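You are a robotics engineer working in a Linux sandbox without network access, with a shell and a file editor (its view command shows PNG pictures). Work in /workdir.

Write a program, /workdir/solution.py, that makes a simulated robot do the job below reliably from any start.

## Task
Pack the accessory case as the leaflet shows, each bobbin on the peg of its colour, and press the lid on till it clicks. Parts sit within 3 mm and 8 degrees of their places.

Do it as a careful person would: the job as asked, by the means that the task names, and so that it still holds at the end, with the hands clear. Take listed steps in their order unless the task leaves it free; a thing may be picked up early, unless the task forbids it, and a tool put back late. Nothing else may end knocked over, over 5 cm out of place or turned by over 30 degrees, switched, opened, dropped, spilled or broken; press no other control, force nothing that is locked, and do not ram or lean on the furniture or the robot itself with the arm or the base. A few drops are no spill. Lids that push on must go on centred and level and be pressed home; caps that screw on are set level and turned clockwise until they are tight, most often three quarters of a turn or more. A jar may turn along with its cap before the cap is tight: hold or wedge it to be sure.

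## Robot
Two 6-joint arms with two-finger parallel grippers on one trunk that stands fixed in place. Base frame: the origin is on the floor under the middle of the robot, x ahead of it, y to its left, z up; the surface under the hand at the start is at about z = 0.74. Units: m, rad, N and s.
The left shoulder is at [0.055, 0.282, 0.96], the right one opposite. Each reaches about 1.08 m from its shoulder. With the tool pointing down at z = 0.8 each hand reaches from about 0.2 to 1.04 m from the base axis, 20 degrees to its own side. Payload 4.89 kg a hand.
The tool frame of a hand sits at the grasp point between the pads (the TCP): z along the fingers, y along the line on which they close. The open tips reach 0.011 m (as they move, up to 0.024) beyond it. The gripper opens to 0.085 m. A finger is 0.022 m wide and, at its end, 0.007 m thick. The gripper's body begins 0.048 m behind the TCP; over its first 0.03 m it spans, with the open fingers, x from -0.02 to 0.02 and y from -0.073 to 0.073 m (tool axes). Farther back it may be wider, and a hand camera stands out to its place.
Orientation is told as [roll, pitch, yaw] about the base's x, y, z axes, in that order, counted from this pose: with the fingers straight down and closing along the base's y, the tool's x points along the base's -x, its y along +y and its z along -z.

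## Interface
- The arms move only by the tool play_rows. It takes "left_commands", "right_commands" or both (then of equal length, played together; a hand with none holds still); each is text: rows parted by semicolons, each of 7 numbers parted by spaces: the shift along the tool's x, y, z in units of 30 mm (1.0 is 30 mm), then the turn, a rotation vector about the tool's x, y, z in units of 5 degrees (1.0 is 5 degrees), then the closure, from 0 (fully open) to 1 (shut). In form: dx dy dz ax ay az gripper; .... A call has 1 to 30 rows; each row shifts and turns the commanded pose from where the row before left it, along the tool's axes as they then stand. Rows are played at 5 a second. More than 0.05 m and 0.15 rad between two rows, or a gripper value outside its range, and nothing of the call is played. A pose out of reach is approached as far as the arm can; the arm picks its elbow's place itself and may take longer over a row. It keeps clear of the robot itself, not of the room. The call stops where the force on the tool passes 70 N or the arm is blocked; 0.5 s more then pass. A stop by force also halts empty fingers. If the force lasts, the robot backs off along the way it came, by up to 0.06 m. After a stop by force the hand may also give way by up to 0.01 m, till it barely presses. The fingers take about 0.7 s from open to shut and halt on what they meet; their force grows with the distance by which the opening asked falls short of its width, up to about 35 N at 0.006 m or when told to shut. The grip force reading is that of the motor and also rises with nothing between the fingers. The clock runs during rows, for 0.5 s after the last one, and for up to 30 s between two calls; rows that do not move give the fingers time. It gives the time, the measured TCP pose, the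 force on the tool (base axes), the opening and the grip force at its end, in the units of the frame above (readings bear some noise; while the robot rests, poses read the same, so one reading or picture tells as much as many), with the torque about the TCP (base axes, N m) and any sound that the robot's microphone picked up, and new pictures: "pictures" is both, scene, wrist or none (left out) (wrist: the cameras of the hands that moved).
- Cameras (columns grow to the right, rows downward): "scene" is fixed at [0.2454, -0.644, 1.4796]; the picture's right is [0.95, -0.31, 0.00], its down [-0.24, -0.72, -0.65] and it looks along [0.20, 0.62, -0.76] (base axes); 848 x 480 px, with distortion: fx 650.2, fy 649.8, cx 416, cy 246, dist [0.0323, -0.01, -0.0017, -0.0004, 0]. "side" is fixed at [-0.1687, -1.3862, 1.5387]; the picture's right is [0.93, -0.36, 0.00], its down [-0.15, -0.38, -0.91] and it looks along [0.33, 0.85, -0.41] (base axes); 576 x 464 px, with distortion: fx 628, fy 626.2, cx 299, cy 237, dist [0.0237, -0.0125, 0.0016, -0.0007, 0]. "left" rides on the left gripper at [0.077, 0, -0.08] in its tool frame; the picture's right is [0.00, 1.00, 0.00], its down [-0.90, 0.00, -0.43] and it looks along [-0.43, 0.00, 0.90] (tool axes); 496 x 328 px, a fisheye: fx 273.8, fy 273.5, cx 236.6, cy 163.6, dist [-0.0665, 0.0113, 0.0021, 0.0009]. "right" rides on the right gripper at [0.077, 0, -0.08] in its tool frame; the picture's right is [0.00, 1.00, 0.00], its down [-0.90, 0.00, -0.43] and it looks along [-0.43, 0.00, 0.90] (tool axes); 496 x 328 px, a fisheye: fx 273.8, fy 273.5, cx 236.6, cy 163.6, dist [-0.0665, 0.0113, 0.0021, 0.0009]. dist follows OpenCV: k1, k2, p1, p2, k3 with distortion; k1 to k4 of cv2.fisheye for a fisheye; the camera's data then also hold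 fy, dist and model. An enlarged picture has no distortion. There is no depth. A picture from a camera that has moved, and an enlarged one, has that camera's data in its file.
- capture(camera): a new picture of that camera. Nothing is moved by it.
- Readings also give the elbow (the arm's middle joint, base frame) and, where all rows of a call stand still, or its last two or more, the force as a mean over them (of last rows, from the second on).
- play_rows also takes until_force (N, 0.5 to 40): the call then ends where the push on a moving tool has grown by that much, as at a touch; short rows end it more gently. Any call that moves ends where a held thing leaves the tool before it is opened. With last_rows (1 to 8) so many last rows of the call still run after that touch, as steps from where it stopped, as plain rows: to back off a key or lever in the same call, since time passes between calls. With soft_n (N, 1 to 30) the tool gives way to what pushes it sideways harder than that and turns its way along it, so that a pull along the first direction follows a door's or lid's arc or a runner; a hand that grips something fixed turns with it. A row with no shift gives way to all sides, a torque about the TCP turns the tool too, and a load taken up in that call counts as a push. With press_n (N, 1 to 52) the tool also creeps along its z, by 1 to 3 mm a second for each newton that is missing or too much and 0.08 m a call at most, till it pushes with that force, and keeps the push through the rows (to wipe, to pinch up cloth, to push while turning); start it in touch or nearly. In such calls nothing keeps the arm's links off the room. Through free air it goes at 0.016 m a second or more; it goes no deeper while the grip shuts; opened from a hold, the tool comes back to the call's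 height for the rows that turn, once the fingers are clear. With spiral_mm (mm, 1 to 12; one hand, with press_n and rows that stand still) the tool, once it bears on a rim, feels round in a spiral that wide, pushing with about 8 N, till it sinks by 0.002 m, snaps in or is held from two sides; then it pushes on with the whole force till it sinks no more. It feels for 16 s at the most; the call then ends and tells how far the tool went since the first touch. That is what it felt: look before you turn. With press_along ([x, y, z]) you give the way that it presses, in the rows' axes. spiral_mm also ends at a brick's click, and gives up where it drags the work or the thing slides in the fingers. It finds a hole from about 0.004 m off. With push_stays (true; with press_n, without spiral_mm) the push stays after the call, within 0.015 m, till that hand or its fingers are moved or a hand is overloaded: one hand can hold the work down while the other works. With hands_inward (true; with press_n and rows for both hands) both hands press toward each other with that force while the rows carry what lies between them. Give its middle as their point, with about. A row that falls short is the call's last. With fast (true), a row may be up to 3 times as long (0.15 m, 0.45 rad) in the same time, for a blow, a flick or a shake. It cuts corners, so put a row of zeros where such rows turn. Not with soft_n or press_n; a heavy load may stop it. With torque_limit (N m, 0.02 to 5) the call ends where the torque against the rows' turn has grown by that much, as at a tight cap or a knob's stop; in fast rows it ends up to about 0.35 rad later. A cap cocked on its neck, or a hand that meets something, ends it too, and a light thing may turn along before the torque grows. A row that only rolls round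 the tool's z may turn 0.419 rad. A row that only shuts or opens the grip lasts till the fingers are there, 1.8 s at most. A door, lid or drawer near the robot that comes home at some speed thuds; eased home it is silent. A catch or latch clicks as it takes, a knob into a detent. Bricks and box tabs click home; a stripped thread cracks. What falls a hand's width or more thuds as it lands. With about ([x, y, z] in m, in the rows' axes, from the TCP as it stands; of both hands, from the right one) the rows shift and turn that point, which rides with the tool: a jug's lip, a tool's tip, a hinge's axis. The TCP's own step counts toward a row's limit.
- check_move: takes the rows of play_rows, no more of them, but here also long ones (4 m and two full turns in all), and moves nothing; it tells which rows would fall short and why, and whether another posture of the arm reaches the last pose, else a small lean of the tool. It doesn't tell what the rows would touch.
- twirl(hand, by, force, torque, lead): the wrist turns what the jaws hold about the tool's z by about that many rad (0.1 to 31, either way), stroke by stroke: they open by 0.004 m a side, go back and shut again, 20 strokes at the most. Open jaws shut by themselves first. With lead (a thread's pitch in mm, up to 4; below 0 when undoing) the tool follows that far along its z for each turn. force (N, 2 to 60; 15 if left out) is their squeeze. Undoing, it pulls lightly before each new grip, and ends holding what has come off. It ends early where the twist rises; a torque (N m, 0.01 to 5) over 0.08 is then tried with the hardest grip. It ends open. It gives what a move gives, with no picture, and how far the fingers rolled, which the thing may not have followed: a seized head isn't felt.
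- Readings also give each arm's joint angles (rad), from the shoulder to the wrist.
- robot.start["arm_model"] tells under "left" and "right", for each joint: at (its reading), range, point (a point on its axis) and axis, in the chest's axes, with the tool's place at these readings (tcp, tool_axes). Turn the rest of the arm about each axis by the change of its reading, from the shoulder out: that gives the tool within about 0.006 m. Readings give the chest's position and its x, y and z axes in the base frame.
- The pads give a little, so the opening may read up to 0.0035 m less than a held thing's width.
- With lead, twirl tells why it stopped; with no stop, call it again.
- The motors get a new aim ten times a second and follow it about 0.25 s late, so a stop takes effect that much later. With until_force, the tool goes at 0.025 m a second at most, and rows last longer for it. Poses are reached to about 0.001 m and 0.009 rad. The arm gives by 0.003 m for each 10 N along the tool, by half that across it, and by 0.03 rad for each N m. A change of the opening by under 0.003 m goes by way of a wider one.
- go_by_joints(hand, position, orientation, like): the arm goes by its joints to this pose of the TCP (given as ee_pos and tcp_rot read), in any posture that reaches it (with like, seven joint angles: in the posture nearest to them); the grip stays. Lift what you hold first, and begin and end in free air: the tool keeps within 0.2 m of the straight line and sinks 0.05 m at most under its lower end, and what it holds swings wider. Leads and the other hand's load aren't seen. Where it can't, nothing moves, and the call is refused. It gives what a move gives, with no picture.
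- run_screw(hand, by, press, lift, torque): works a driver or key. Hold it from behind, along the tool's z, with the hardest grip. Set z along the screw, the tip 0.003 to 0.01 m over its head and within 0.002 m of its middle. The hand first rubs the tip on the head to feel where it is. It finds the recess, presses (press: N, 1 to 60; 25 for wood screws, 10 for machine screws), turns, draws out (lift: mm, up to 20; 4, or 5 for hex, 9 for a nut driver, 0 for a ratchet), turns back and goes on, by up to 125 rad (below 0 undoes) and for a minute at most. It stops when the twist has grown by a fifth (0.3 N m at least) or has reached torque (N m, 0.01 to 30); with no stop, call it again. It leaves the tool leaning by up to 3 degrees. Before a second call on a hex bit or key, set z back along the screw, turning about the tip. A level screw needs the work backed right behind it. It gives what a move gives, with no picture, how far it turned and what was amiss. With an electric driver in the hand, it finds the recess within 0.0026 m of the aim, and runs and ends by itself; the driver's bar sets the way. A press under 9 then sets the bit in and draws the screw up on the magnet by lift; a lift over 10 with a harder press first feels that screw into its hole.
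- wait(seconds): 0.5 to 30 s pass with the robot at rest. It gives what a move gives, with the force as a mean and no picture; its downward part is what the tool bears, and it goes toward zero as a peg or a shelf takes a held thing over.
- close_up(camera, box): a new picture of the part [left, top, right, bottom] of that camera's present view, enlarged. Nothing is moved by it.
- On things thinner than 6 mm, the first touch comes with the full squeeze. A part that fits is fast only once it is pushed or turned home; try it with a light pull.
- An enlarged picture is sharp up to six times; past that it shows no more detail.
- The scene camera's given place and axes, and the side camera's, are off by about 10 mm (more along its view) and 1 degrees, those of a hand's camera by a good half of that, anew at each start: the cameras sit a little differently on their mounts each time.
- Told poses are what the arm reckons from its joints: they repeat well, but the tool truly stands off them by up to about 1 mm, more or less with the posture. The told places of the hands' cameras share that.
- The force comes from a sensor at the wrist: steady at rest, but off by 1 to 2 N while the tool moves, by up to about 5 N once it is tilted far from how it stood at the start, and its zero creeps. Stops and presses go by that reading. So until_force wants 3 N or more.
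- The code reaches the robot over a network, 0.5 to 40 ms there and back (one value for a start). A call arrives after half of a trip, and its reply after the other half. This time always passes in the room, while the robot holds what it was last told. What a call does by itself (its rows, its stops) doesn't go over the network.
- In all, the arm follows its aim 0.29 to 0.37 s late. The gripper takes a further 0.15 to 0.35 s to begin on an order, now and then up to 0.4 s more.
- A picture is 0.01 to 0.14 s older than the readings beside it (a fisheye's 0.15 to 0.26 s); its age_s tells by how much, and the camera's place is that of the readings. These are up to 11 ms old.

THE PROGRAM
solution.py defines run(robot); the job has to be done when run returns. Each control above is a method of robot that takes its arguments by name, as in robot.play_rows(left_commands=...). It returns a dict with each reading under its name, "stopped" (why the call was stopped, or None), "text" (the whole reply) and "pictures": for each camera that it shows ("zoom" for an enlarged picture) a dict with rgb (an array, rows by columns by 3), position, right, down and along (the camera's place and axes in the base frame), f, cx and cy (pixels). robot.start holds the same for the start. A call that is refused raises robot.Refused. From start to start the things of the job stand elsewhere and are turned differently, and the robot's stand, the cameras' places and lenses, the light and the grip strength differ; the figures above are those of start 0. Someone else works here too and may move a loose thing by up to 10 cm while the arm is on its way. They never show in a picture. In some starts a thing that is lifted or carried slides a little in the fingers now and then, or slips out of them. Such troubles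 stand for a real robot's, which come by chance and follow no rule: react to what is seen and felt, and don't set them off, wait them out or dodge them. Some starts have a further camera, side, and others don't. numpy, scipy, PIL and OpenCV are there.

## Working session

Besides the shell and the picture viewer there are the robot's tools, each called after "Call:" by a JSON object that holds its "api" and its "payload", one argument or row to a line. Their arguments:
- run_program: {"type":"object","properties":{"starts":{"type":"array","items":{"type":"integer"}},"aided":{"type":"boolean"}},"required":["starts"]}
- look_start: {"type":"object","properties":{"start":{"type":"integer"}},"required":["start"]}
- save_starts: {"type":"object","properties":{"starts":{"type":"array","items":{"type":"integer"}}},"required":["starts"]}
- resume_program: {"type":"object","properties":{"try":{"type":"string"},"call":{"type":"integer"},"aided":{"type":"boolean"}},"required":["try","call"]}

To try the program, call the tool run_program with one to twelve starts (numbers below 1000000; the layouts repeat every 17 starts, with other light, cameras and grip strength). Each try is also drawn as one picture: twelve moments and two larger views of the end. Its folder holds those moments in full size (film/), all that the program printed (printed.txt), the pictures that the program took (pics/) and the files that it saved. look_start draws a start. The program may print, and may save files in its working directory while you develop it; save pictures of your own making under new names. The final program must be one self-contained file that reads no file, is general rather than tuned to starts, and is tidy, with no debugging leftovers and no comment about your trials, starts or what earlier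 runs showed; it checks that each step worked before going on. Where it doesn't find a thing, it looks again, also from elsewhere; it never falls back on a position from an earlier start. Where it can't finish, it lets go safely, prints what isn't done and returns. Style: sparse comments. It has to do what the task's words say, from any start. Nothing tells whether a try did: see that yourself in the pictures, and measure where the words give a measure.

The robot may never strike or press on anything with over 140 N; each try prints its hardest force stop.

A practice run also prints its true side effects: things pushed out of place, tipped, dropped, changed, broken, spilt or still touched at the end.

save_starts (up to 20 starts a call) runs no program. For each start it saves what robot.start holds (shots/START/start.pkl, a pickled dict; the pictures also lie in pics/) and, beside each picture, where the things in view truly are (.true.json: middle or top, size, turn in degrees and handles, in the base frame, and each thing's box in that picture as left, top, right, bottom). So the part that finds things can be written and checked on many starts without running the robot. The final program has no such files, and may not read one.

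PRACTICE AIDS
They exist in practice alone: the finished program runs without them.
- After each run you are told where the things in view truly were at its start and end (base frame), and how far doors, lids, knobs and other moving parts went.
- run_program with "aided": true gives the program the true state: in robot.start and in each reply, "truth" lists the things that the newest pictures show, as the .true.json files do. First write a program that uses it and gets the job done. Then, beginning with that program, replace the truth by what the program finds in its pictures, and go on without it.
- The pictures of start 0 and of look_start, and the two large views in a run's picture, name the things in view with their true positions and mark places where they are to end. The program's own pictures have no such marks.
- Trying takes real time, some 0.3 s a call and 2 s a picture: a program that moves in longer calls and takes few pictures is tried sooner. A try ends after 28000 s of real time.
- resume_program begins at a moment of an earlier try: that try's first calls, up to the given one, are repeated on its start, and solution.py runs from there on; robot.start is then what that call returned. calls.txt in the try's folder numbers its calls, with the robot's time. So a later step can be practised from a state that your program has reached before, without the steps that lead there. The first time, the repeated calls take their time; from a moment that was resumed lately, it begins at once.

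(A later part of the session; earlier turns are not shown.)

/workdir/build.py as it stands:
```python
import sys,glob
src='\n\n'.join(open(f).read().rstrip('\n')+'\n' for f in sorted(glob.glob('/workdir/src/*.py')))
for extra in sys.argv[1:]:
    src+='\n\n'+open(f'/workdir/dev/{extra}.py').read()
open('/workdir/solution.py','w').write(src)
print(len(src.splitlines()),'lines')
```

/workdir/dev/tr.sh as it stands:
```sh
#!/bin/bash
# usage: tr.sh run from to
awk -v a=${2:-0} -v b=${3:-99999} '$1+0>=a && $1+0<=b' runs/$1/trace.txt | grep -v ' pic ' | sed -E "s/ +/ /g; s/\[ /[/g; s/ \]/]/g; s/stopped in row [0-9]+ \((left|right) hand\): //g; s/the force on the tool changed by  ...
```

```bash
cd /workdir && for r in 34 36 44; do echo == $r; dev/tr.sh 010_start$r 0 9999 170 | grep -E "approach.*STAGE|is_seated True|press_n|!!|strays" | sed -E 's/is_seated True //; s/oil |spool |tape |needle |cleaning |buttonhole |copper //' | awk '!/^[0-9.]+ [a-z]+ (bobbin )?\[/ || $1<99999' | cut -c1-150; done | awk '{ if ($0 ~ /mm \[/) printf "%s; ", $0; else print "\n" $0 }' | sed -E 's/[0-9.]+ ([a-z ]+ \[)/\1/g' | cut -c1-1200
```

```text
== 34

 89.5 !! pick Setback('the dropper has moved')

 108.4 !! travel Setback('the arm was blocked; the commanded pose is now the measured one')

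 112.1 !! pick Setback('the dropper has moved')

 135.0 !! pick Setback('the dropper has moved')
 dropper [-2.1 -0.4 0.4]mm [0. 0. -0.]deg;  stopper [-0.2 0.3 0.2]mm [0.1 -0.2 0.]deg;  measure [0.3 0.2 0.5]mm [-0.1 0.2 0.]deg;  yellow bobbin [0.5 0.3 0.4]mm [0.2 0. -0.]deg; 
 377.5 play {'press_n': 10, } | None | at [-5.7 48. 26.7] F[-1.3 0.1 6.3] w20.5 | ['stops so far: 1']

 378.9 play {'press_n': 2, } | None | at [-5.8 48.1 26.7] F[-0.6 -0.2 1.] w20.5 | ['stops so far: 1']
 blue bobbin [0.2 0.4 0.4]mm [-0.1 0.1 -0.]deg; 
 426.1 play {'press_n': 10, } | None | at [-6.5 83.7 26.1] F[-0.3 -0.7 2.1] w20.5 | ['stops so far: 1']

 427.6 play {'press_n': 2, } | None | at [-6.5 83.7 26.1] F[-0.3 -0.6 1.2] w20.5 | ['stops so far: 1']
 red bobbin [0.3 0.4 0.2]mm [0.1 -0. 0.]deg;  tube [-0.5 -1. 0.8]mm [0.8 0. 0.1]deg;  brush [-1.3 0.5 -0.2]mm [-0.7 -0.9 -0.9]deg;  slide [-0.3 -0.8 0.7]mm [0.3 -1.9 -0.2]deg;  thimble [-0.8 0.1 0.6]mm [0.1 0.1 0.]deg; 
 700.2 strays 
 stopper [-0.4 -0.1 0.]mm [-0.1 -0.1 -0.]deg;  measure [0.7 -0.1 0.5]mm [0.1 0. 0.]deg;  yellow bobbin [0.5 0.1 0.1]mm [0.2 -0.9 0.]deg;  blue bobbin [0.7 0.5 0.5]mm [2. -1.8 0.]deg;  red bobbin [0.7 0.3 0.7]mm [1.3 -1. 0.]deg;  tube [-0.3 0.1 0.3]mm [-0.2 -0. -0.2]deg;  brush [-0.6 0.9 -0.1]mm [0.2 0.1 -0.4]deg;  slide [0.3 -0.5 0.1]mm [0.4 -0.5 -0.4]deg;  thimble [0.1 0.1 0.6]mm [0.2 0.1 -0.]deg; 
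 strays ['dropper']
 dropper [-1.4 -1.4 0.]mm [0.5 0. -0.2]deg; 
 770.8 play {'press_n': 28, } | None | at [0.4 0.4 52.2] F[-6.7 4. 25.4] w14.0 | ['heard: snap', 'stops so far: 1']

 772.6 play {'press_n': 2, } | None | at [0.4 0.4 52.2] F[-0.5 -0.5 0.7] w14.0 | ['stops so far: 1']

== 36

 118.2 !! pick Setback('the dropper has moved')

 137.1 !! travel Setback('the arm was blocked; the commanded pose is now the measured one')

 138.2 !! travel Setback('the arm was blocked; the commanded pose is now the measured one')

 166.4 play {'press_n': 10, } | None | at [45. -52.7 28.] F[-0.2 -1.9 9.6] w19.6 | ['stops so far: 2']

 167.9 play {'press_n': 2, } | None | at [44.9 -52.5 28.2] F[0.9 -3.7 3.3] w19.6 | ['stops so far: 2']
 dropper [1. -0.7 0.3]mm [0.4 0. 0.2]deg; 
 256.0 play {'press_n': 10, } | None | at [44.3 15.2 30.2] F[-0.6 -0.2 1.6] w14.0 | ['stops so far: 2']

 257.4 play {'press_n': 2, } | None | at [44.3 15.2 30.2] F[-0.7 -0.4 3.2] w14.0 | ['stops so far: 2']
 stopper [0.2 0.3 0.5]mm [-0.1 -0.1 -0.]deg;  measure [-0.5 0.5 0.7]mm [0.1 0.2 0.]deg;  yellow bobbin [0.5 0.6 0.5]mm [0.2 0.2 -0.]deg; 
 411.0 play {'press_n': 10, } | None | at [-5. 47.3 27.1] F[-2.9 1.3 10.2] w20.4 | ['stops so far: 2']

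 412.5 play {'press_n': 2, } | None | at [-5. 47.3 27.2] F[-0.9 0.2 3.5] w20.4 | ['stops so far: 2']
 blue bobbin [0.7 0.4 0.6]mm [0.2 0.1 -0.]deg;  red bobbin [-0.1 0.7 0.4]mm [0.2 0.1 -0.]deg;  tube [-0.4 0.3 0.4]mm [0.4 0. 0.2]deg;  brush [-0.9 -0.1 0.2]mm [-0.2 0.1 -0.2]deg; 
 617.0 approach left w66 STAGE [-4. 180. -6.7] z[0 0 100] tool [-217.8 55.1 -7.9] z[0 0 -100]
 slide [-0.3 -0.4 0.7]mm [-0.2 -0.5 -0.2]deg; 
 735.5 approach left w17 STAGE [-91. 206. -6.6] z[0 -99 -12] tool [144. 6.7 -0.2] z[12 -1 -99]
 thimble [-0.1 -0.1 0.1]mm [-0.1 0.1 0.]deg; 
 810.6 strays 
 dropper [1.5 -0.3 0.8]mm [0.1 0. -0.]deg;  stopper [0.7 -0.4 0.3]mm [-0.3 0.2 0.]deg;  measure [0.4 -0.3 1.4]mm [0.3 0.4 0.]deg;  yellow bobbin [0.8 0.6 0.4]mm [0.2 0.1 -0.]deg;  blue bobbin [1.1 0.5 0.9]mm [2.5 -0.4 0.]deg;  red bobbin [0.8 0.4 1.1]mm [1.3 -0.8 0.]deg;  tube [1.1 1. 0.9]mm [-0.1 -0. 0.3]deg;  brush [-0.3 0.6 0.1]mm [0.7 -1.4 -0.8]deg;  slide [1. -0.3 1.4]mm [-0.4 3.4 -0.1]deg;  thimble [0.9 -0.1 0.9]mm [0.1 -0.3 -0.]deg; 
 strays []

 867.2 play {'press_n': 28, } | None | at [0.4 -0.6 54.2] F[-6.9 3.7 25.4] w14.0 | ['heard: snap', 'stops so far: 2']

 869.1 play {'press_n': 2, } | None | at [0.3 -0.5 54.2] F[-0.5 0. -2.3] w14.0 | ['stops so far: 2']

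== 44

 111.8 !! pick Setback('the dropper has moved')

 141.2 !! pick Setback('the dropper has moved')

 195.9 play {'press_n': 10, } | None | at [43.7 -60.6 26.6] F[-1.2 -1.6 8.3] w20.1 | []

 197.3 play {'press_n': 2, } | None | at [43.7 -60.3 27.] F[0.2 -3. 2.9] w19.8 | []
 dropper [0.1 -1.6 0.5]mm [-0. -0. -0.8]deg;  stopper [0.3 0. 0.2]mm [-0.3 -0.1 -0.]deg;  measure [-0.2 0.4 0.3]mm [0.2 0.1 -0.]deg;  yellow bobbin [-0.2 0.4 0.5]mm [-0.7 0.4 0.]deg;  blue bobbin [0.3 0.3 0.2]mm [0.1 0.2 0.]deg;  red bobbin [-0.1 0.2 0.1]mm [0.1 -0. 0.]deg;  tube [-0.7 -0. 0.1]mm [0.2 0. 0.8]deg;  brush [-0.1 -0.1 0.5]mm [0.2 -0.7 0.2]deg;  slide [-0.2 -0. -0.]mm [0.6 0.1 0.2]deg;  thimble [-0.2 0. 0.3]mm [0.1 -0. 0.]deg; 
 670.5 strays 
 dropper [-0.3 -1.5 -0.6]mm [0.3 0. -1.]deg;  stopper [-0.1 -0.5 -1.1]mm [0.2 0. 0.]deg;  measure [-0.4 -0. -0.]mm [-0. 0.1 0.]deg;  yellow bobbin [-0.3 0.4 -0.7]mm [0.7 -1.4 0.]deg;  blue bobbin [0.1 0.4 -0.6]mm [2.6 -0.4 -0.]deg;  red bobbin [-0.3 0.2 -0.5]mm [0. -0.1 -0.]deg;  tube [-1. 0.9 -0.2]mm [0.1 0. 0.2]deg;  brush [-0.3 0.5 -0.6]mm [0.1 0.1 0.1]deg;  slide [-0.8 0.3 -0.6]mm [0.5 0.5 0.]deg;  thimble [-0.4 0.3 -0.2]mm [-0.1 -0.5 0.]deg; 
 strays []

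 723.2 play {'press_n': 10, } | None | at [0.6 -0. 54.7] F[-2. -1.8 7.2] w14.1 | []

 724.6 play {'press_n': 2, } | None | at [0.6 -0. 54.8] F[-0.5 -0.4 0.5] w14.1 | []

 727.3 play {'press_n': 28, } | None | at [0.3 -0.2 53.8] F[-6.5 -0.1 26.7] w14.1 | ['heard: snap']

 729.2 play {'press_n': 2, } | None | at [0.2 0.1 53.8] F[0.4 -3. -1.2] w14.1 | []
```

```bash
cd /workdir && python build.py log && python -c "import solution" && OMP_NUM_THREADS=1 timeout 500 python dev/t_plan.py 17 19 32 33 24 > /tmp/plan.txt; grep -E "case \[|dropper|STAGE|NONE|NOPL" /tmp/plan.txt | sed 's/  */ /g'
```

```text
1804 lines
runs/007_start17 case [470. 4. 769.]
 oil dropper left w20/34 tilt 60 eye 108 room 8.7 tipdepth 9.0 seat | tilt 30 eye 56 room 0.4 n1 1.0s
runs/007_start19 case [621. 56. 766.]
 oil dropper left w20/34 tilt 60 eye 108 room 9.2 tipdepth 9.0 seat | tilt 30 eye 56 room 0.4 n1 1.0s
 buttonhole slide left w66/80 tilt 0 eye 71 room 1.5 tipdepth 6.0 STAGE | tilt 0 eye 85 room 2.3 n2 2.2s up 1.00 at [-92. 207.]
 copper thimble left w17/31 tilt 8 eye 69 room 3.2 tipdepth 3.0 STAGE | tilt 7 eye 84 room 3.9 n1 2.1s up -0.12 at [-136. -85.]
runs/007_start24 case [521. -94. 768.]
 oil dropper left w20/34 tilt 60 eye 121 room 9.4 tipdepth 9.0 seat | tilt 30 eye 56 room 0.4 n1 0.8s
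runs/007_start32 case [670. 4. 768.]
 oil dropper right w20/34 tilt 60 eye 121 room 8.8 tipdepth 9.0 seat | tilt 30 eye 56 room 0.4 n1 0.8s
 cleaning brush left w76/85 tilt 0 eye 68 room 1.5 tipdepth 4.0 STAGE | tilt 0 eye 81 room 2.0 n1 2.8s up 0.00 at [-79. 257.]
 cleaning brush left w76/85 tilt 60 eye 110 room 2.6 tipdepth -0.5 STAGE | tilt 30 eye 34 room 1.3 n1 2.3s up 1.00 at [-18. 190.]
runs/007_start33 case [620. -95. 769.]
 oil dropper right w20/34 tilt 60 eye 117 room 5.2 tipdepth 4.5 seat | tilt 30 eye 56 room 0.4 n1 0.8s
```

Call:
{"api": "run_program", "payload": {
  "starts": [35,38,39,41,42,43,45,46,47,48,66,50]
}}

```text
start 35: the program ran to its end; ended at 744 s after 439 calls; force stops 0; side effects: none; picture: runs/011_start35/film.png
truly, at the start (base frame, m): plastic bobbin middle [0.44, 0.095, 0.767], turned -90.0 degrees; plastic bobbin middle [0.44, 0.035, 0.767], turned -90.0 degrees; plastic bobbin middle [0.44, 0.155, 0.767], turned -90.0 degrees; spool stopper middle [0.61, 0.22, 0.761], turned -21.0 degrees; copper thimble middle [0.464, 0.407, 0.75], turned 136.0 degrees; tape measure middle [0.403, 0.399, 0.748], turned 4.0 degrees; oil dropper middle [0.461, 0.217, 0.789], turned -29.0 degrees; needle tube middle [0.63, 0.305, 0.765], turned 160.0 degrees; buttonhole slide middle [0.396, 0.257, 0.761], turned 28.0 degrees; cleaning brush middle [0.515, 0.346, 0.76], turned -91.0 degrees; case lid middle [0.546, -0.207, 0.777], turned -105.0 degrees; accessory case middle [0.57, 0.055, 0.767], turned -90.0 degrees; accessory board middle [0.525, 0.055, 0.753], turned -90.0 degrees; accessory leaflet middle [0.826, -0.026, 0.873], turned -94.0 degrees
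truly, at the end (base frame, m): plastic bobbin middle [0.564, 0.139, 0.774], turned -22.0 degrees; plastic bobbin middle [0.564, 0.103, 0.774], turned -104.0 degrees; plastic bobbin middle [0.564, 0.068, 0.774], turned -25.0 degrees; spool stopper middle [0.614, 0.071, 0.776], turned 19.0 degrees; copper thimble middle [0.522, 0.139, 0.778], turned 145.0 degrees; tape measure middle [0.614, 0.128, 0.77], turned 168.0 degrees; oil dropper middle [0.614, -0.002, 0.772], turned -1.0 degrees; needle tube middle [0.564, -0.003, 0.77], turned 0.0 degrees; buttonhole slide middle [0.522, 0.079, 0.77], turned -90.0 degrees; cleaning brush middle [0.522, -0.006, 0.769], turned -90.0 degrees; case lid middle [0.57, 0.055, 0.786], turned 90.0 degrees
t 744 cpu 73

start 38: the program ran to its end; ended at 838 s after 512 calls; force stops 0; side effects: none; picture: runs/011_start38/film.png
truly, at the start (base frame, m): plastic bobbin middle [0.39, -0.055, 0.767], turned -90.0 degrees; plastic bobbin middle [0.39, -0.115, 0.767], turned -90.0 degrees; plastic bobbin middle [0.39, 0.005, 0.767], turned -90.0 degrees; spool stopper middle [0.468, 0.151, 0.761], turned -14.0 degrees; copper thimble middle [0.347, -0.101, 0.763], turned -109.0 degrees; tape measure middle [0.545, 0.251, 0.748], turned 8.0 degrees; oil dropper middle [0.345, 0.019, 0.789], turned 84.0 degrees; needle tube middle [0.58, 0.155, 0.765], turned 139.0 degrees; buttonhole slide middle [0.433, 0.232, 0.757], turned -97.0 degrees; cleaning brush middle [0.365, 0.195, 0.76], turned -128.0 degrees; case lid middle [0.435, -0.341, 0.777], turned -171.0 degrees; accessory leaflet middle [0.785, -0.116, 0.873], turned -92.0 degrees; accessory case middle [0.52, -0.095, 0.767], turned -90.0 degrees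; accessory board middle [0.475, -0.095, 0.753], turned -90.0 degrees
truly, at the end (base frame, m): plastic bobbin middle [0.514, -0.011, 0.774], turned -59.0 degrees; plastic bobbin middle [0.514, -0.046, 0.774], turned 155.0 degrees; plastic bobbin middle [0.515, -0.083, 0.774], turned 36.0 degrees; spool stopper middle [0.564, -0.078, 0.776], turned -4.0 degrees; copper thimble middle [0.472, -0.011, 0.778], turned 22.0 degrees; tape measure middle [0.564, -0.022, 0.77], turned -27.0 degrees; oil dropper middle [0.564, -0.152, 0.772], turned -180.0 degrees; needle tube middle [0.514, -0.153, 0.77], turned 0.0 degrees; buttonhole slide middle [0.472, -0.071, 0.77], turned -90.0 degrees; cleaning brush middle [0.472, -0.156, 0.769], turned -91.0 degrees; case lid middle [0.52, -0.095, 0.786], turned -90.0 degrees
t 838 cpu 93 case lid:the case lid keeps sliding; case lid:the case lid keeps sliding; case lid:the case lid keeps sliding

start 39: the program ran to its end; ended at 842 s after 535 calls; force stops 0; side effects: none; picture: runs/011_start39/film.png
truly, at the start (base frame, m): plastic bobbin middle [0.54, -0.005, 0.767], turned -90.0 degrees; plastic bobbin middle [0.54, -0.065, 0.767], turned -90.0 degrees; plastic bobbin middle [0.54, 0.055, 0.767], turned -90.0 degrees; spool stopper middle [0.493, -0.125, 0.761], turned 18.0 degrees; copper thimble middle [0.451, 0.249, 0.75], turned 44.0 degrees; tape measure middle [0.645, 0.301, 0.748], turned 90.0 degrees; oil dropper middle [0.715, 0.284, 0.776], turned -167.0 degrees; needle tube middle [0.73, 0.205, 0.765], turned 121.0 degrees; buttonhole slide middle [0.554, 0.234, 0.761], turned 146.0 degrees; cleaning brush middle [0.518, 0.125, 0.76], turned 172.0 degrees; case lid middle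 [0.555, -0.284, 0.777], turned -175.0 degrees; accessory board middle [0.625, -0.045, 0.753], turned -90.0 degrees; accessory case middle [0.67, -0.045, 0.767], turned -90.0 degrees; accessory leaflet middle [0.936, -0.025, 0.873], turned -80.0 degrees
truly, at the end (base frame, m): plastic bobbin middle [0.664, 0.039, 0.774], turned -59.0 degrees; plastic bobbin middle [0.664, 0.003, 0.774], turned -42.0 degrees; plastic bobbin middle [0.664, -0.033, 0.774], turned 133.0 degrees; spool stopper middle [0.714, -0.029, 0.776], turned -22.0 degrees; copper thimble middle [0.622, 0.039, 0.778], turned 7.0 degrees; tape measure middle [0.714, 0.027, 0.77], turned 90.0 degrees; oil dropper middle [0.714, -0.103, 0.772], turned 0.0 degrees; needle tube middle [0.664, -0.102, 0.77], turned 0.0 degrees; buttonhole slide middle [0.622, -0.021, 0.77], turned 90.0 degrees; cleaning brush middle [0.622, -0.106, 0.769], turned -90.0 degrees; case lid middle [0.67, -0.045, 0.786], turned -90.0 degrees
t 842 cpu 68  stopper:spool stopper is not seen in the fingers; case lid:the case lid keeps sliding; case lid:the case lid keeps sliding; case lid:the case lid keeps sliding; case lid:the case lid keeps sliding; case lid:the case lid keeps sliding; case lid:the case lid keeps sliding

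start 41: the program ran to its end; ended at 634 s after 378 calls; force stops 0; side effects: none; picture: runs/011_start41/film.png
truly, at the start (base frame, m): plastic bobbin middle [0.39, -0.055, 0.767], turned -90.0 degrees; plastic bobbin middle [0.39, -0.115, 0.767], turned -90.0 degrees; plastic bobbin middle [0.39, 0.005, 0.767], turned -90.0 degrees; spool stopper middle [0.297, -0.123, 0.748], turned -120.0 degrees; copper thimble middle [0.404, 0.178, 0.763], turned -139.0 degrees; tape measure middle [0.316, 0.055, 0.758], turned 93.0 degrees; oil dropper middle [0.478, 0.17, 0.789], turned 76.0 degrees; needle tube middle [0.58, 0.155, 0.765], turned 155.0 degrees; buttonhole slide middle [0.503, 0.125, 0.761], turned -5.0 degrees; cleaning brush middle [0.361, 0.243, 0.747], turned 36.0 degrees; case lid middle [0.464, -0.366, 0.777], turned 82.0 degrees; accessory leaflet middle [0.796, -0.091, 0.873], turned -84.0 degrees; accessory case middle [0.52, -0.095, 0.767], turned -90.0 degrees
truly, at the end (base frame, m): plastic bobbin middle [0.514, -0.011, 0.774], turned -73.0 degrees; plastic bobbin middle [0.514, -0.046, 0.774], turned 45.0 degrees; plastic bobbin middle [0.514, -0.083, 0.774], turned 69.0 degrees; spool stopper middle [0.564, -0.079, 0.776], turned 99.0 degrees; copper thimble middle [0.472, -0.011, 0.778], turned 78.0 degrees; tape measure middle [0.565, -0.022, 0.77], turned -27.0 degrees; oil dropper middle [0.565, -0.152, 0.772], turned 0.0 degrees; needle tube middle [0.514, -0.153, 0.77], turned -180.0 degrees; buttonhole slide middle [0.472, -0.071, 0.77], turned 90.0 degrees; cleaning brush middle [0.473, -0.157, 0.769], turned -90.0 degrees; case lid middle [0.52, -0.095, 0.786], turned 90.0 degrees
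t 634 cpu 48

start 42: the program ran to its end; ended at 635 s after 378 calls; force stops 0; side effects: none; picture: runs/011_start42/film.png
truly, at the start (base frame, m): plastic bobbin middle [0.39, 0.045, 0.767], turned -90.0 degrees; plastic bobbin middle [0.39, -0.015, 0.767], turned -90.0 degrees; plastic bobbin middle [0.39, 0.105, 0.767], turned -90.0 degrees; spool stopper middle [0.346, -0.063, 0.761], turned 177.0 degrees; copper thimble middle [0.367, 0.357, 0.75], turned 66.0 degrees; tape measure middle [0.5, 0.268, 0.761], turned 110.0 degrees; oil dropper middle [0.613, 0.348, 0.776], turned -165.0 degrees; needle tube middle [0.58, 0.255, 0.765], turned 149.0 degrees; buttonhole slide middle [0.312, 0.021, 0.757], turned 115.0 degrees; cleaning brush middle [0.504, 0.164, 0.76], turned 55.0 degrees; case lid middle [0.442, -0.252, 0.777], turned 147.0 degrees; accessory leaflet middle [0.775, -0.041, 0.873], turned -80.0 degrees; accessory case middle [0.52, 0.005, 0.767], turned -90.0 degrees; accessory board middle [0.475, 0.005, 0.753], turned -90.0 degrees
truly, at the end (base frame, m): plastic bobbin middle [0.515, 0.093, 0.774], turned -36.0 degrees; plastic bobbin middle [0.515, 0.057, 0.774], turned 22.0 degrees; plastic bobbin middle [0.515, 0.021, 0.774], turned -96.0 degrees; spool stopper middle [0.565, 0.025, 0.776], turned 41.0 degrees; copper thimble middle [0.473, 0.093, 0.778], turned 19.0 degrees; tape measure middle [0.565, 0.081, 0.77], turned 117.0 degrees; oil dropper middle [0.564, -0.049, 0.772], turned 180.0 degrees; needle tube middle [0.515, -0.049, 0.77], turned 0.0 degrees; buttonhole slide middle [0.473, 0.033, 0.77], turned -90.0 degrees; cleaning brush middle [0.473, -0.053, 0.769], turned -90.0 degrees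; case lid middle [0.521, 0.009, 0.786], turned -90.0 degrees
t 635 cpu 54

start 43: the program ran to its end; ended at 662 s after 442 calls; force stops 0; side effects: none; picture: runs/011_start43/film.png
truly, at the start (base frame, m): plastic bobbin middle [0.44, 0.145, 0.767], turned -90.0 degrees; plastic bobbin middle [0.44, 0.085, 0.767], turned -90.0 degrees; plastic bobbin middle [0.44, 0.205, 0.767], turned -90.0 degrees; spool stopper middle [0.4, 0.04, 0.761], turned -89.0 degrees; copper thimble middle [0.384, -0.05, 0.763], turned -88.0 degrees; tape measure middle [0.363, 0.348, 0.757], turned 88.0 degrees; oil dropper middle [0.715, 0.405, 0.776], turned -112.0 degrees; needle tube middle [0.63, 0.355, 0.765], turned 150.0 degrees; buttonhole slide middle [0.381, 0.157, 0.761], turned -177.0 degrees; cleaning brush middle [0.578, 0.381, 0.76], turned 108.0 degrees; case lid middle [0.522, -0.212, 0.776], turned -177.0 degrees; accessory case middle [0.57, 0.105, 0.767], turned -90.0 degrees; accessory board middle [0.525, 0.105, 0.753], turned -90.0 degrees; accessory leaflet middle [0.839, 0.119, 0.873], turned -101.0 degrees
truly, at the end (base frame, m): plastic bobbin middle [0.564, 0.189, 0.774], turned -94.0 degrees; plastic bobbin middle [0.564, 0.153, 0.774], turned -107.0 degrees; plastic bobbin middle [0.564, 0.117, 0.774], turned -86.0 degrees; spool stopper middle [0.614, 0.121, 0.776], turned -48.0 degrees; copper thimble middle [0.522, 0.189, 0.778], turned -12.0 degrees; tape measure middle [0.614, 0.177, 0.77], turned -17.0 degrees; oil dropper middle [0.614, 0.047, 0.772], turned -179.0 degrees; needle tube middle [0.564, 0.048, 0.77], turned 0.0 degrees; buttonhole slide middle [0.522, 0.129, 0.77], turned -90.0 degrees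; cleaning brush middle [0.522, 0.044, 0.769], turned -90.0 degrees; case lid middle [0.57, 0.105, 0.786], turned 90.0 degrees
t 662 cpu 49

start 45: the program ran to its end; ended at 718 s after 408 calls; force stops 0; side effects: none; picture: runs/011_start45/film.png
truly, at the start (base frame, m): plastic bobbin middle [0.39, 0.045, 0.767], turned -90.0 degrees; plastic bobbin middle [0.39, -0.015, 0.767], turned -90.0 degrees; plastic bobbin middle [0.39, 0.105, 0.767], turned -90.0 degrees; spool stopper middle [0.303, 0.151, 0.748], turned -58.0 degrees; copper thimble middle [0.35, 0.009, 0.763], turned -97.0 degrees; tape measure middle [0.497, 0.334, 0.755], turned -49.0 degrees; oil dropper middle [0.363, 0.249, 0.789], turned 174.0 degrees; needle tube middle [0.58, 0.255, 0.765], turned 127.0 degrees; buttonhole slide middle [0.423, 0.231, 0.761], turned -112.0 degrees; cleaning brush middle [0.496, 0.203, 0.76], turned -38.0 degrees; case lid middle [0.413, -0.276, 0.777], turned -37.0 degrees; accessory case middle [0.52, 0.005, 0.767], turned -90.0 degrees; accessory board middle [0.475, 0.005, 0.753], turned -90.0 degrees; accessory leaflet middle [0.752, 0.036, 0.873], turned -94.0 degrees
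truly, at the end (base frame, m): plastic bobbin middle [0.39, 0.045, 0.767], turned -90.0 degrees; plastic bobbin middle [0.39, -0.015, 0.767], turned -90.0 degrees; plastic bobbin middle [0.39, 0.105, 0.767], turned -90.0 degrees; spool stopper middle [0.563, 0.03, 0.776], turned -170.0 degrees; copper thimble middle [0.35, 0.009, 0.763], turned -97.0 degrees; tape measure middle [0.497, 0.335, 0.755], turned -49.0 degrees; oil dropper middle [0.564, -0.045, 0.772], turned -180.0 degrees; needle tube middle [0.58, 0.255, 0.765], turned 140.0 degrees; buttonhole slide middle [0.423, 0.231, 0.761], turned -112.0 degrees; cleaning brush middle [0.496, 0.203, 0.76], turned -38.0 degrees; case lid middle [0.413, -0.276, 0.777], turned -37.0 degrees
Not in place: tape measure, yellow bobbin, blue bobbin, red bobbin, needle tube, cleaning brush, buttonhole slide, copper thimble, case lid (the spool stopper could not be put in its place)
t 718 cpu 78  dropper:the oil dropper does not go down;  stopper:ol stopper could not be put in its place

start 46: the program ran to its end; ended at 704 s after 422 calls; force stops 0; side effects: none; picture: runs/011_start46/film.png
truly, at the start (base frame, m): plastic bobbin middle [0.34, 0.045, 0.767], turned -90.0 degrees; plastic bobbin middle [0.34, -0.015, 0.767], turned -90.0 degrees; plastic bobbin middle [0.34, 0.105, 0.767], turned -90.0 degrees; spool stopper middle [0.247, -0.115, 0.748], turned -175.0 degrees; copper thimble middle [0.263, 0.159, 0.75], turned -175.0 degrees; tape measure middle [0.284, 0.227, 0.761], turned -158.0 degrees; oil dropper middle [0.278, 0.021, 0.789], turned 142.0 degrees; needle tube middle [0.53, 0.255, 0.765], turned 136.0 degrees; buttonhole slide middle [0.529, 0.34, 0.748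], turned 29.0 degrees; cleaning brush middle [0.273, 0.085, 0.76], turned -31.0 degrees; case lid middle [0.402, -0.248, 0.777], turned -87.0 degrees; accessory leaflet middle [0.708, 0.058, 0.873], turned -93.0 degrees; accessory case middle [0.47, 0.005, 0.767], turned -90.0 degrees; accessory board middle [0.425, 0.005, 0.753], turned -90.0 degrees
truly, at the end (base frame, m): plastic bobbin middle [0.46, 0.092, 0.774], turned -80.0 degrees; plastic bobbin middle [0.461, 0.056, 0.774], turned 51.0 degrees; plastic bobbin middle [0.462, 0.02, 0.774], turned -96.0 degrees; spool stopper middle [0.511, 0.025, 0.776], turned -25.0 degrees; copper thimble middle [0.419, 0.092, 0.778], turned -60.0 degrees; tape measure middle [0.511, 0.081, 0.77], turned 128.0 degrees; oil dropper middle [0.513, -0.049, 0.772], turned 1.0 degrees; needle tube middle [0.463, -0.049, 0.77], turned -179.0 degrees; buttonhole slide middle [0.42, 0.032, 0.77], turned 91.0 degrees; cleaning brush middle [0.42, -0.055, 0.769], turned -89.0 degrees; case lid middle [0.467, 0.008, 0.786], turned 91.0 degrees
t 704 cpu 57 case lid:the case lid keeps sliding

start 47: the program ran to its end; ended at 654 s after 372 calls; force stops 0; side effects: none; picture: runs/011_start47/film.png
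truly, at the start (base frame, m): plastic bobbin middle [0.44, 0.045, 0.767], turned -90.0 degrees; plastic bobbin middle [0.44, -0.015, 0.767], turned -90.0 degrees; plastic bobbin middle [0.44, 0.105, 0.767], turned -90.0 degrees; spool stopper middle [0.521, 0.161, 0.761], turned 159.0 degrees; copper thimble middle [0.47, 0.18, 0.763], turned -105.0 degrees; tape measure middle [0.394, 0.234, 0.761], turned 21.0 degrees; oil dropper middle [0.386, 0.115, 0.789], turned 40.0 degrees; needle tube middle [0.63, 0.255, 0.765], turned 124.0 degrees; buttonhole slide middle [0.477, 0.266, 0.761], turned -179.0 degrees; cleaning brush middle [0.696, 0.313, 0.755], turned 29.0 degrees; case lid middle [0.458, -0.27, 0.776], turned 22.0 degrees; accessory case middle [0.57, 0.005, 0.767], turned -90.0 degrees; accessory leaflet middle [0.844, -0.045, 0.873], turned -77.0 degrees; accessory board middle [0.525, 0.005, 0.753], turned -90.0 degrees
truly, at the end (base frame, m): plastic bobbin middle [0.564, 0.089, 0.774], turned -36.0 degrees; plastic bobbin middle [0.564, 0.053, 0.774], turned 164.0 degrees; plastic bobbin middle [0.564, 0.017, 0.774], turned -38.0 degrees; spool stopper middle [0.614, 0.021, 0.776], turned -48.0 degrees; copper thimble middle [0.522, 0.089, 0.778], turned -114.0 degrees; tape measure middle [0.614, 0.077, 0.77], turned 39.0 degrees; oil dropper middle [0.614, -0.052, 0.772], turned 180.0 degrees; needle tube middle [0.564, -0.053, 0.77], turned 0.0 degrees; buttonhole slide middle [0.522, 0.029, 0.77], turned -90.0 degrees; cleaning brush middle [0.522, -0.057, 0.769], turned -90.0 degrees; case lid middle [0.57, 0.005, 0.786], turned 90.0 degrees
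t 654 cpu 61

start 48: the program ran to its end; ended at 627 s after 378 calls; force stops 0; side effects: none; picture: runs/011_start48/film.png
truly, at the start (base frame, m): plastic bobbin middle [0.39, -0.005, 0.767], turned -90.0 degrees; plastic bobbin middle [0.39, -0.065, 0.767], turned -90.0 degrees; plastic bobbin middle [0.39, 0.055, 0.767], turned -90.0 degrees; spool stopper middle [0.543, -0.194, 0.761], turned -43.0 degrees; copper thimble middle [0.482, 0.302, 0.75], turned -140.0 degrees; tape measure middle [0.377, 0.311, 0.748], turned -149.0 degrees; oil dropper middle [0.67, 0.248, 0.776], turned 156.0 degrees; needle tube middle [0.58, 0.205, 0.765], turned 127.0 degrees; buttonhole slide middle [0.353, -0.133, 0.761], turned 140.0 degrees; cleaning brush middle [0.335, 0.098, 0.76], turned -67.0 degrees; case lid middle [0.387, -0.291, 0.775], turned -87.0 degrees; accessory leaflet middle [0.76, -0.175, 0.873], turned -88.0 degrees; accessory case middle [0.52, -0.045, 0.767], turned -90.0 degrees; accessory board middle [0.475, -0.045, 0.753], turned -90.0 degrees
truly, at the end (base frame, m): plastic bobbin middle [0.514, 0.039, 0.774], turned -45.0 degrees; plastic bobbin middle [0.514, 0.003, 0.774], turned -1.0 degrees; plastic bobbin middle [0.514, -0.033, 0.774], turned -26.0 degrees; spool stopper middle [0.564, -0.029, 0.776], turned -51.0 degrees; copper thimble middle [0.472, 0.039, 0.778], turned -139.0 degrees; tape measure middle [0.564, 0.027, 0.77], turned 129.0 degrees; oil dropper middle [0.566, -0.102, 0.772], turned -180.0 degrees; needle tube middle [0.514, -0.103, 0.77], turned -168.0 degrees; buttonhole slide middle [0.472, -0.021, 0.77], turned -90.0 degrees; cleaning brush middle [0.473, -0.106, 0.769],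 turned -89.0 degrees; case lid middle [0.52, -0.045, 0.786], turned -90.0 degrees
t 627 cpu 57

start 66: the program ran to its end; ended at 792 s after 453 calls; force stops 0; side effects: none; picture: runs/011_start66/film.png
truly, at the start (base frame, m): plastic bobbin middle [0.54, 0.045, 0.767], turned -90.0 degrees; plastic bobbin middle [0.54, -0.015, 0.767], turned -90.0 degrees; plastic bobbin middle [0.54, 0.105, 0.767], turned -90.0 degrees; spool stopper middle [0.467, 0.017, 0.757], turned 121.0 degrees; copper thimble middle [0.687, 0.357, 0.75], turned -150.0 degrees; tape measure middle [0.467, 0.297, 0.758], turned 102.0 degrees; oil dropper middle [0.477, 0.119, 0.789], turned -120.0 degrees; needle tube middle [0.73, 0.255, 0.765], turned 155.0 degrees; buttonhole slide middle [0.551, 0.186, 0.761], turned -118.0 degrees; cleaning brush middle [0.788, -0.011, 0.746], turned -98.0 degrees; case lid middle [0.644, -0.262, 0.777], turned 176.0 degrees; accessory board middle [0.625, 0.005, 0.753], turned -90.0 degrees; accessory case middle [0.67, 0.005, 0.767], turned -90.0 degrees
truly, at the end (base frame, m): plastic bobbin middle [0.665, 0.088, 0.774], turned -47.0 degrees; plastic bobbin middle [0.664, 0.053, 0.774], turned -107.0 degrees; plastic bobbin middle [0.664, 0.017, 0.774], turned -138.0 degrees; spool stopper middle [0.714, 0.021, 0.776], turned -16.0 degrees; copper thimble middle [0.622, 0.089, 0.778], turned -151.0 degrees; tape measure middle [0.714, 0.077, 0.77], turned 15.0 degrees; oil dropper middle [0.715, -0.054, 0.772], turned 0.0 degrees; needle tube middle [0.665, -0.053, 0.77], turned 0.0 degrees; buttonhole slide middle [0.622, 0.028, 0.77], turned 90.0 degrees; cleaning brush middle [0.622, -0.057, 0.769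], turned -90.0 degrees; case lid middle [0.671, 0.005, 0.786], turned 90.0 degrees
t 792 cpu 70

start 50: the program ran to its end; ended at 1459 s after 1076 calls; force stops 0; side effects: none; picture: runs/011_start50/film.png
truly, at the start (base frame, m): plastic bobbin middle [0.49, -0.055, 0.767], turned -90.0 degrees; plastic bobbin middle [0.49, -0.115, 0.767], turned -90.0 degrees; plastic bobbin middle [0.49, 0.005, 0.767], turned -90.0 degrees; spool stopper middle [0.457, -0.231, 0.761], turned 19.0 degrees; copper thimble middle [0.645, 0.26, 0.748], turned 168.0 degrees; tape measure middle [0.411, 0.226, 0.755], turned -53.0 degrees; oil dropper middle [0.41, 0.143, 0.776], turned 147.0 degrees; needle tube middle [0.68, 0.155, 0.765], turned 150.0 degrees; buttonhole slide middle [0.413, 0.027, 0.758], turned -6.0 degrees; cleaning brush middle [0.574, 0.206, 0.76], turned -117.0 degrees; case lid middle [0.528, -0.367, 0.775], turned 178.0 degrees; accessory case middle [0.62, -0.095, 0.767], turned -90.0 degrees; accessory board middle [0.575, -0.095, 0.753], turned -90.0 degrees
truly, at the end (base frame, m): plastic bobbin middle [0.614, -0.011, 0.774], turned 127.0 degrees; plastic bobbin middle [0.614, -0.047, 0.774], turned 46.0 degrees; plastic bobbin middle [0.614, -0.083, 0.774], turned -3.0 degrees; spool stopper middle [0.664, -0.079, 0.776], turned 30.0 degrees; copper thimble middle [0.572, -0.011, 0.778], turned -74.0 degrees; tape measure middle [0.664, -0.023, 0.77], turned 74.0 degrees; oil dropper middle [0.664, -0.152, 0.772], turned 92.0 degrees; needle tube middle [0.614, -0.152, 0.77], turned -139.0 degrees; buttonhole slide middle [0.572, -0.071, 0.77], turned -90.0 degrees; cleaning brush middle [0.572, -0.157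, 0.769], turned -90.0 degrees; case lid middle [0.529, 0.112, 0.777], turned 180.0 degrees
Not in place: case lid (the case lid could not be put in its place)
t 1459 cpu 85 case lid:the case lid keeps sliding; case lid:the case lid keeps sliding; case lid:the case lid keeps sliding; case lid:the case lid keeps sliding; case lid:the case lid keeps sliding; case lid:the case lid keeps sliding; case lid:the case lid keeps sliding; case lid:the case lid keeps sliding; case lid:the case lid keeps sliding; case lid:the case lid keeps sliding; case lid:the case lid keeps sl
```

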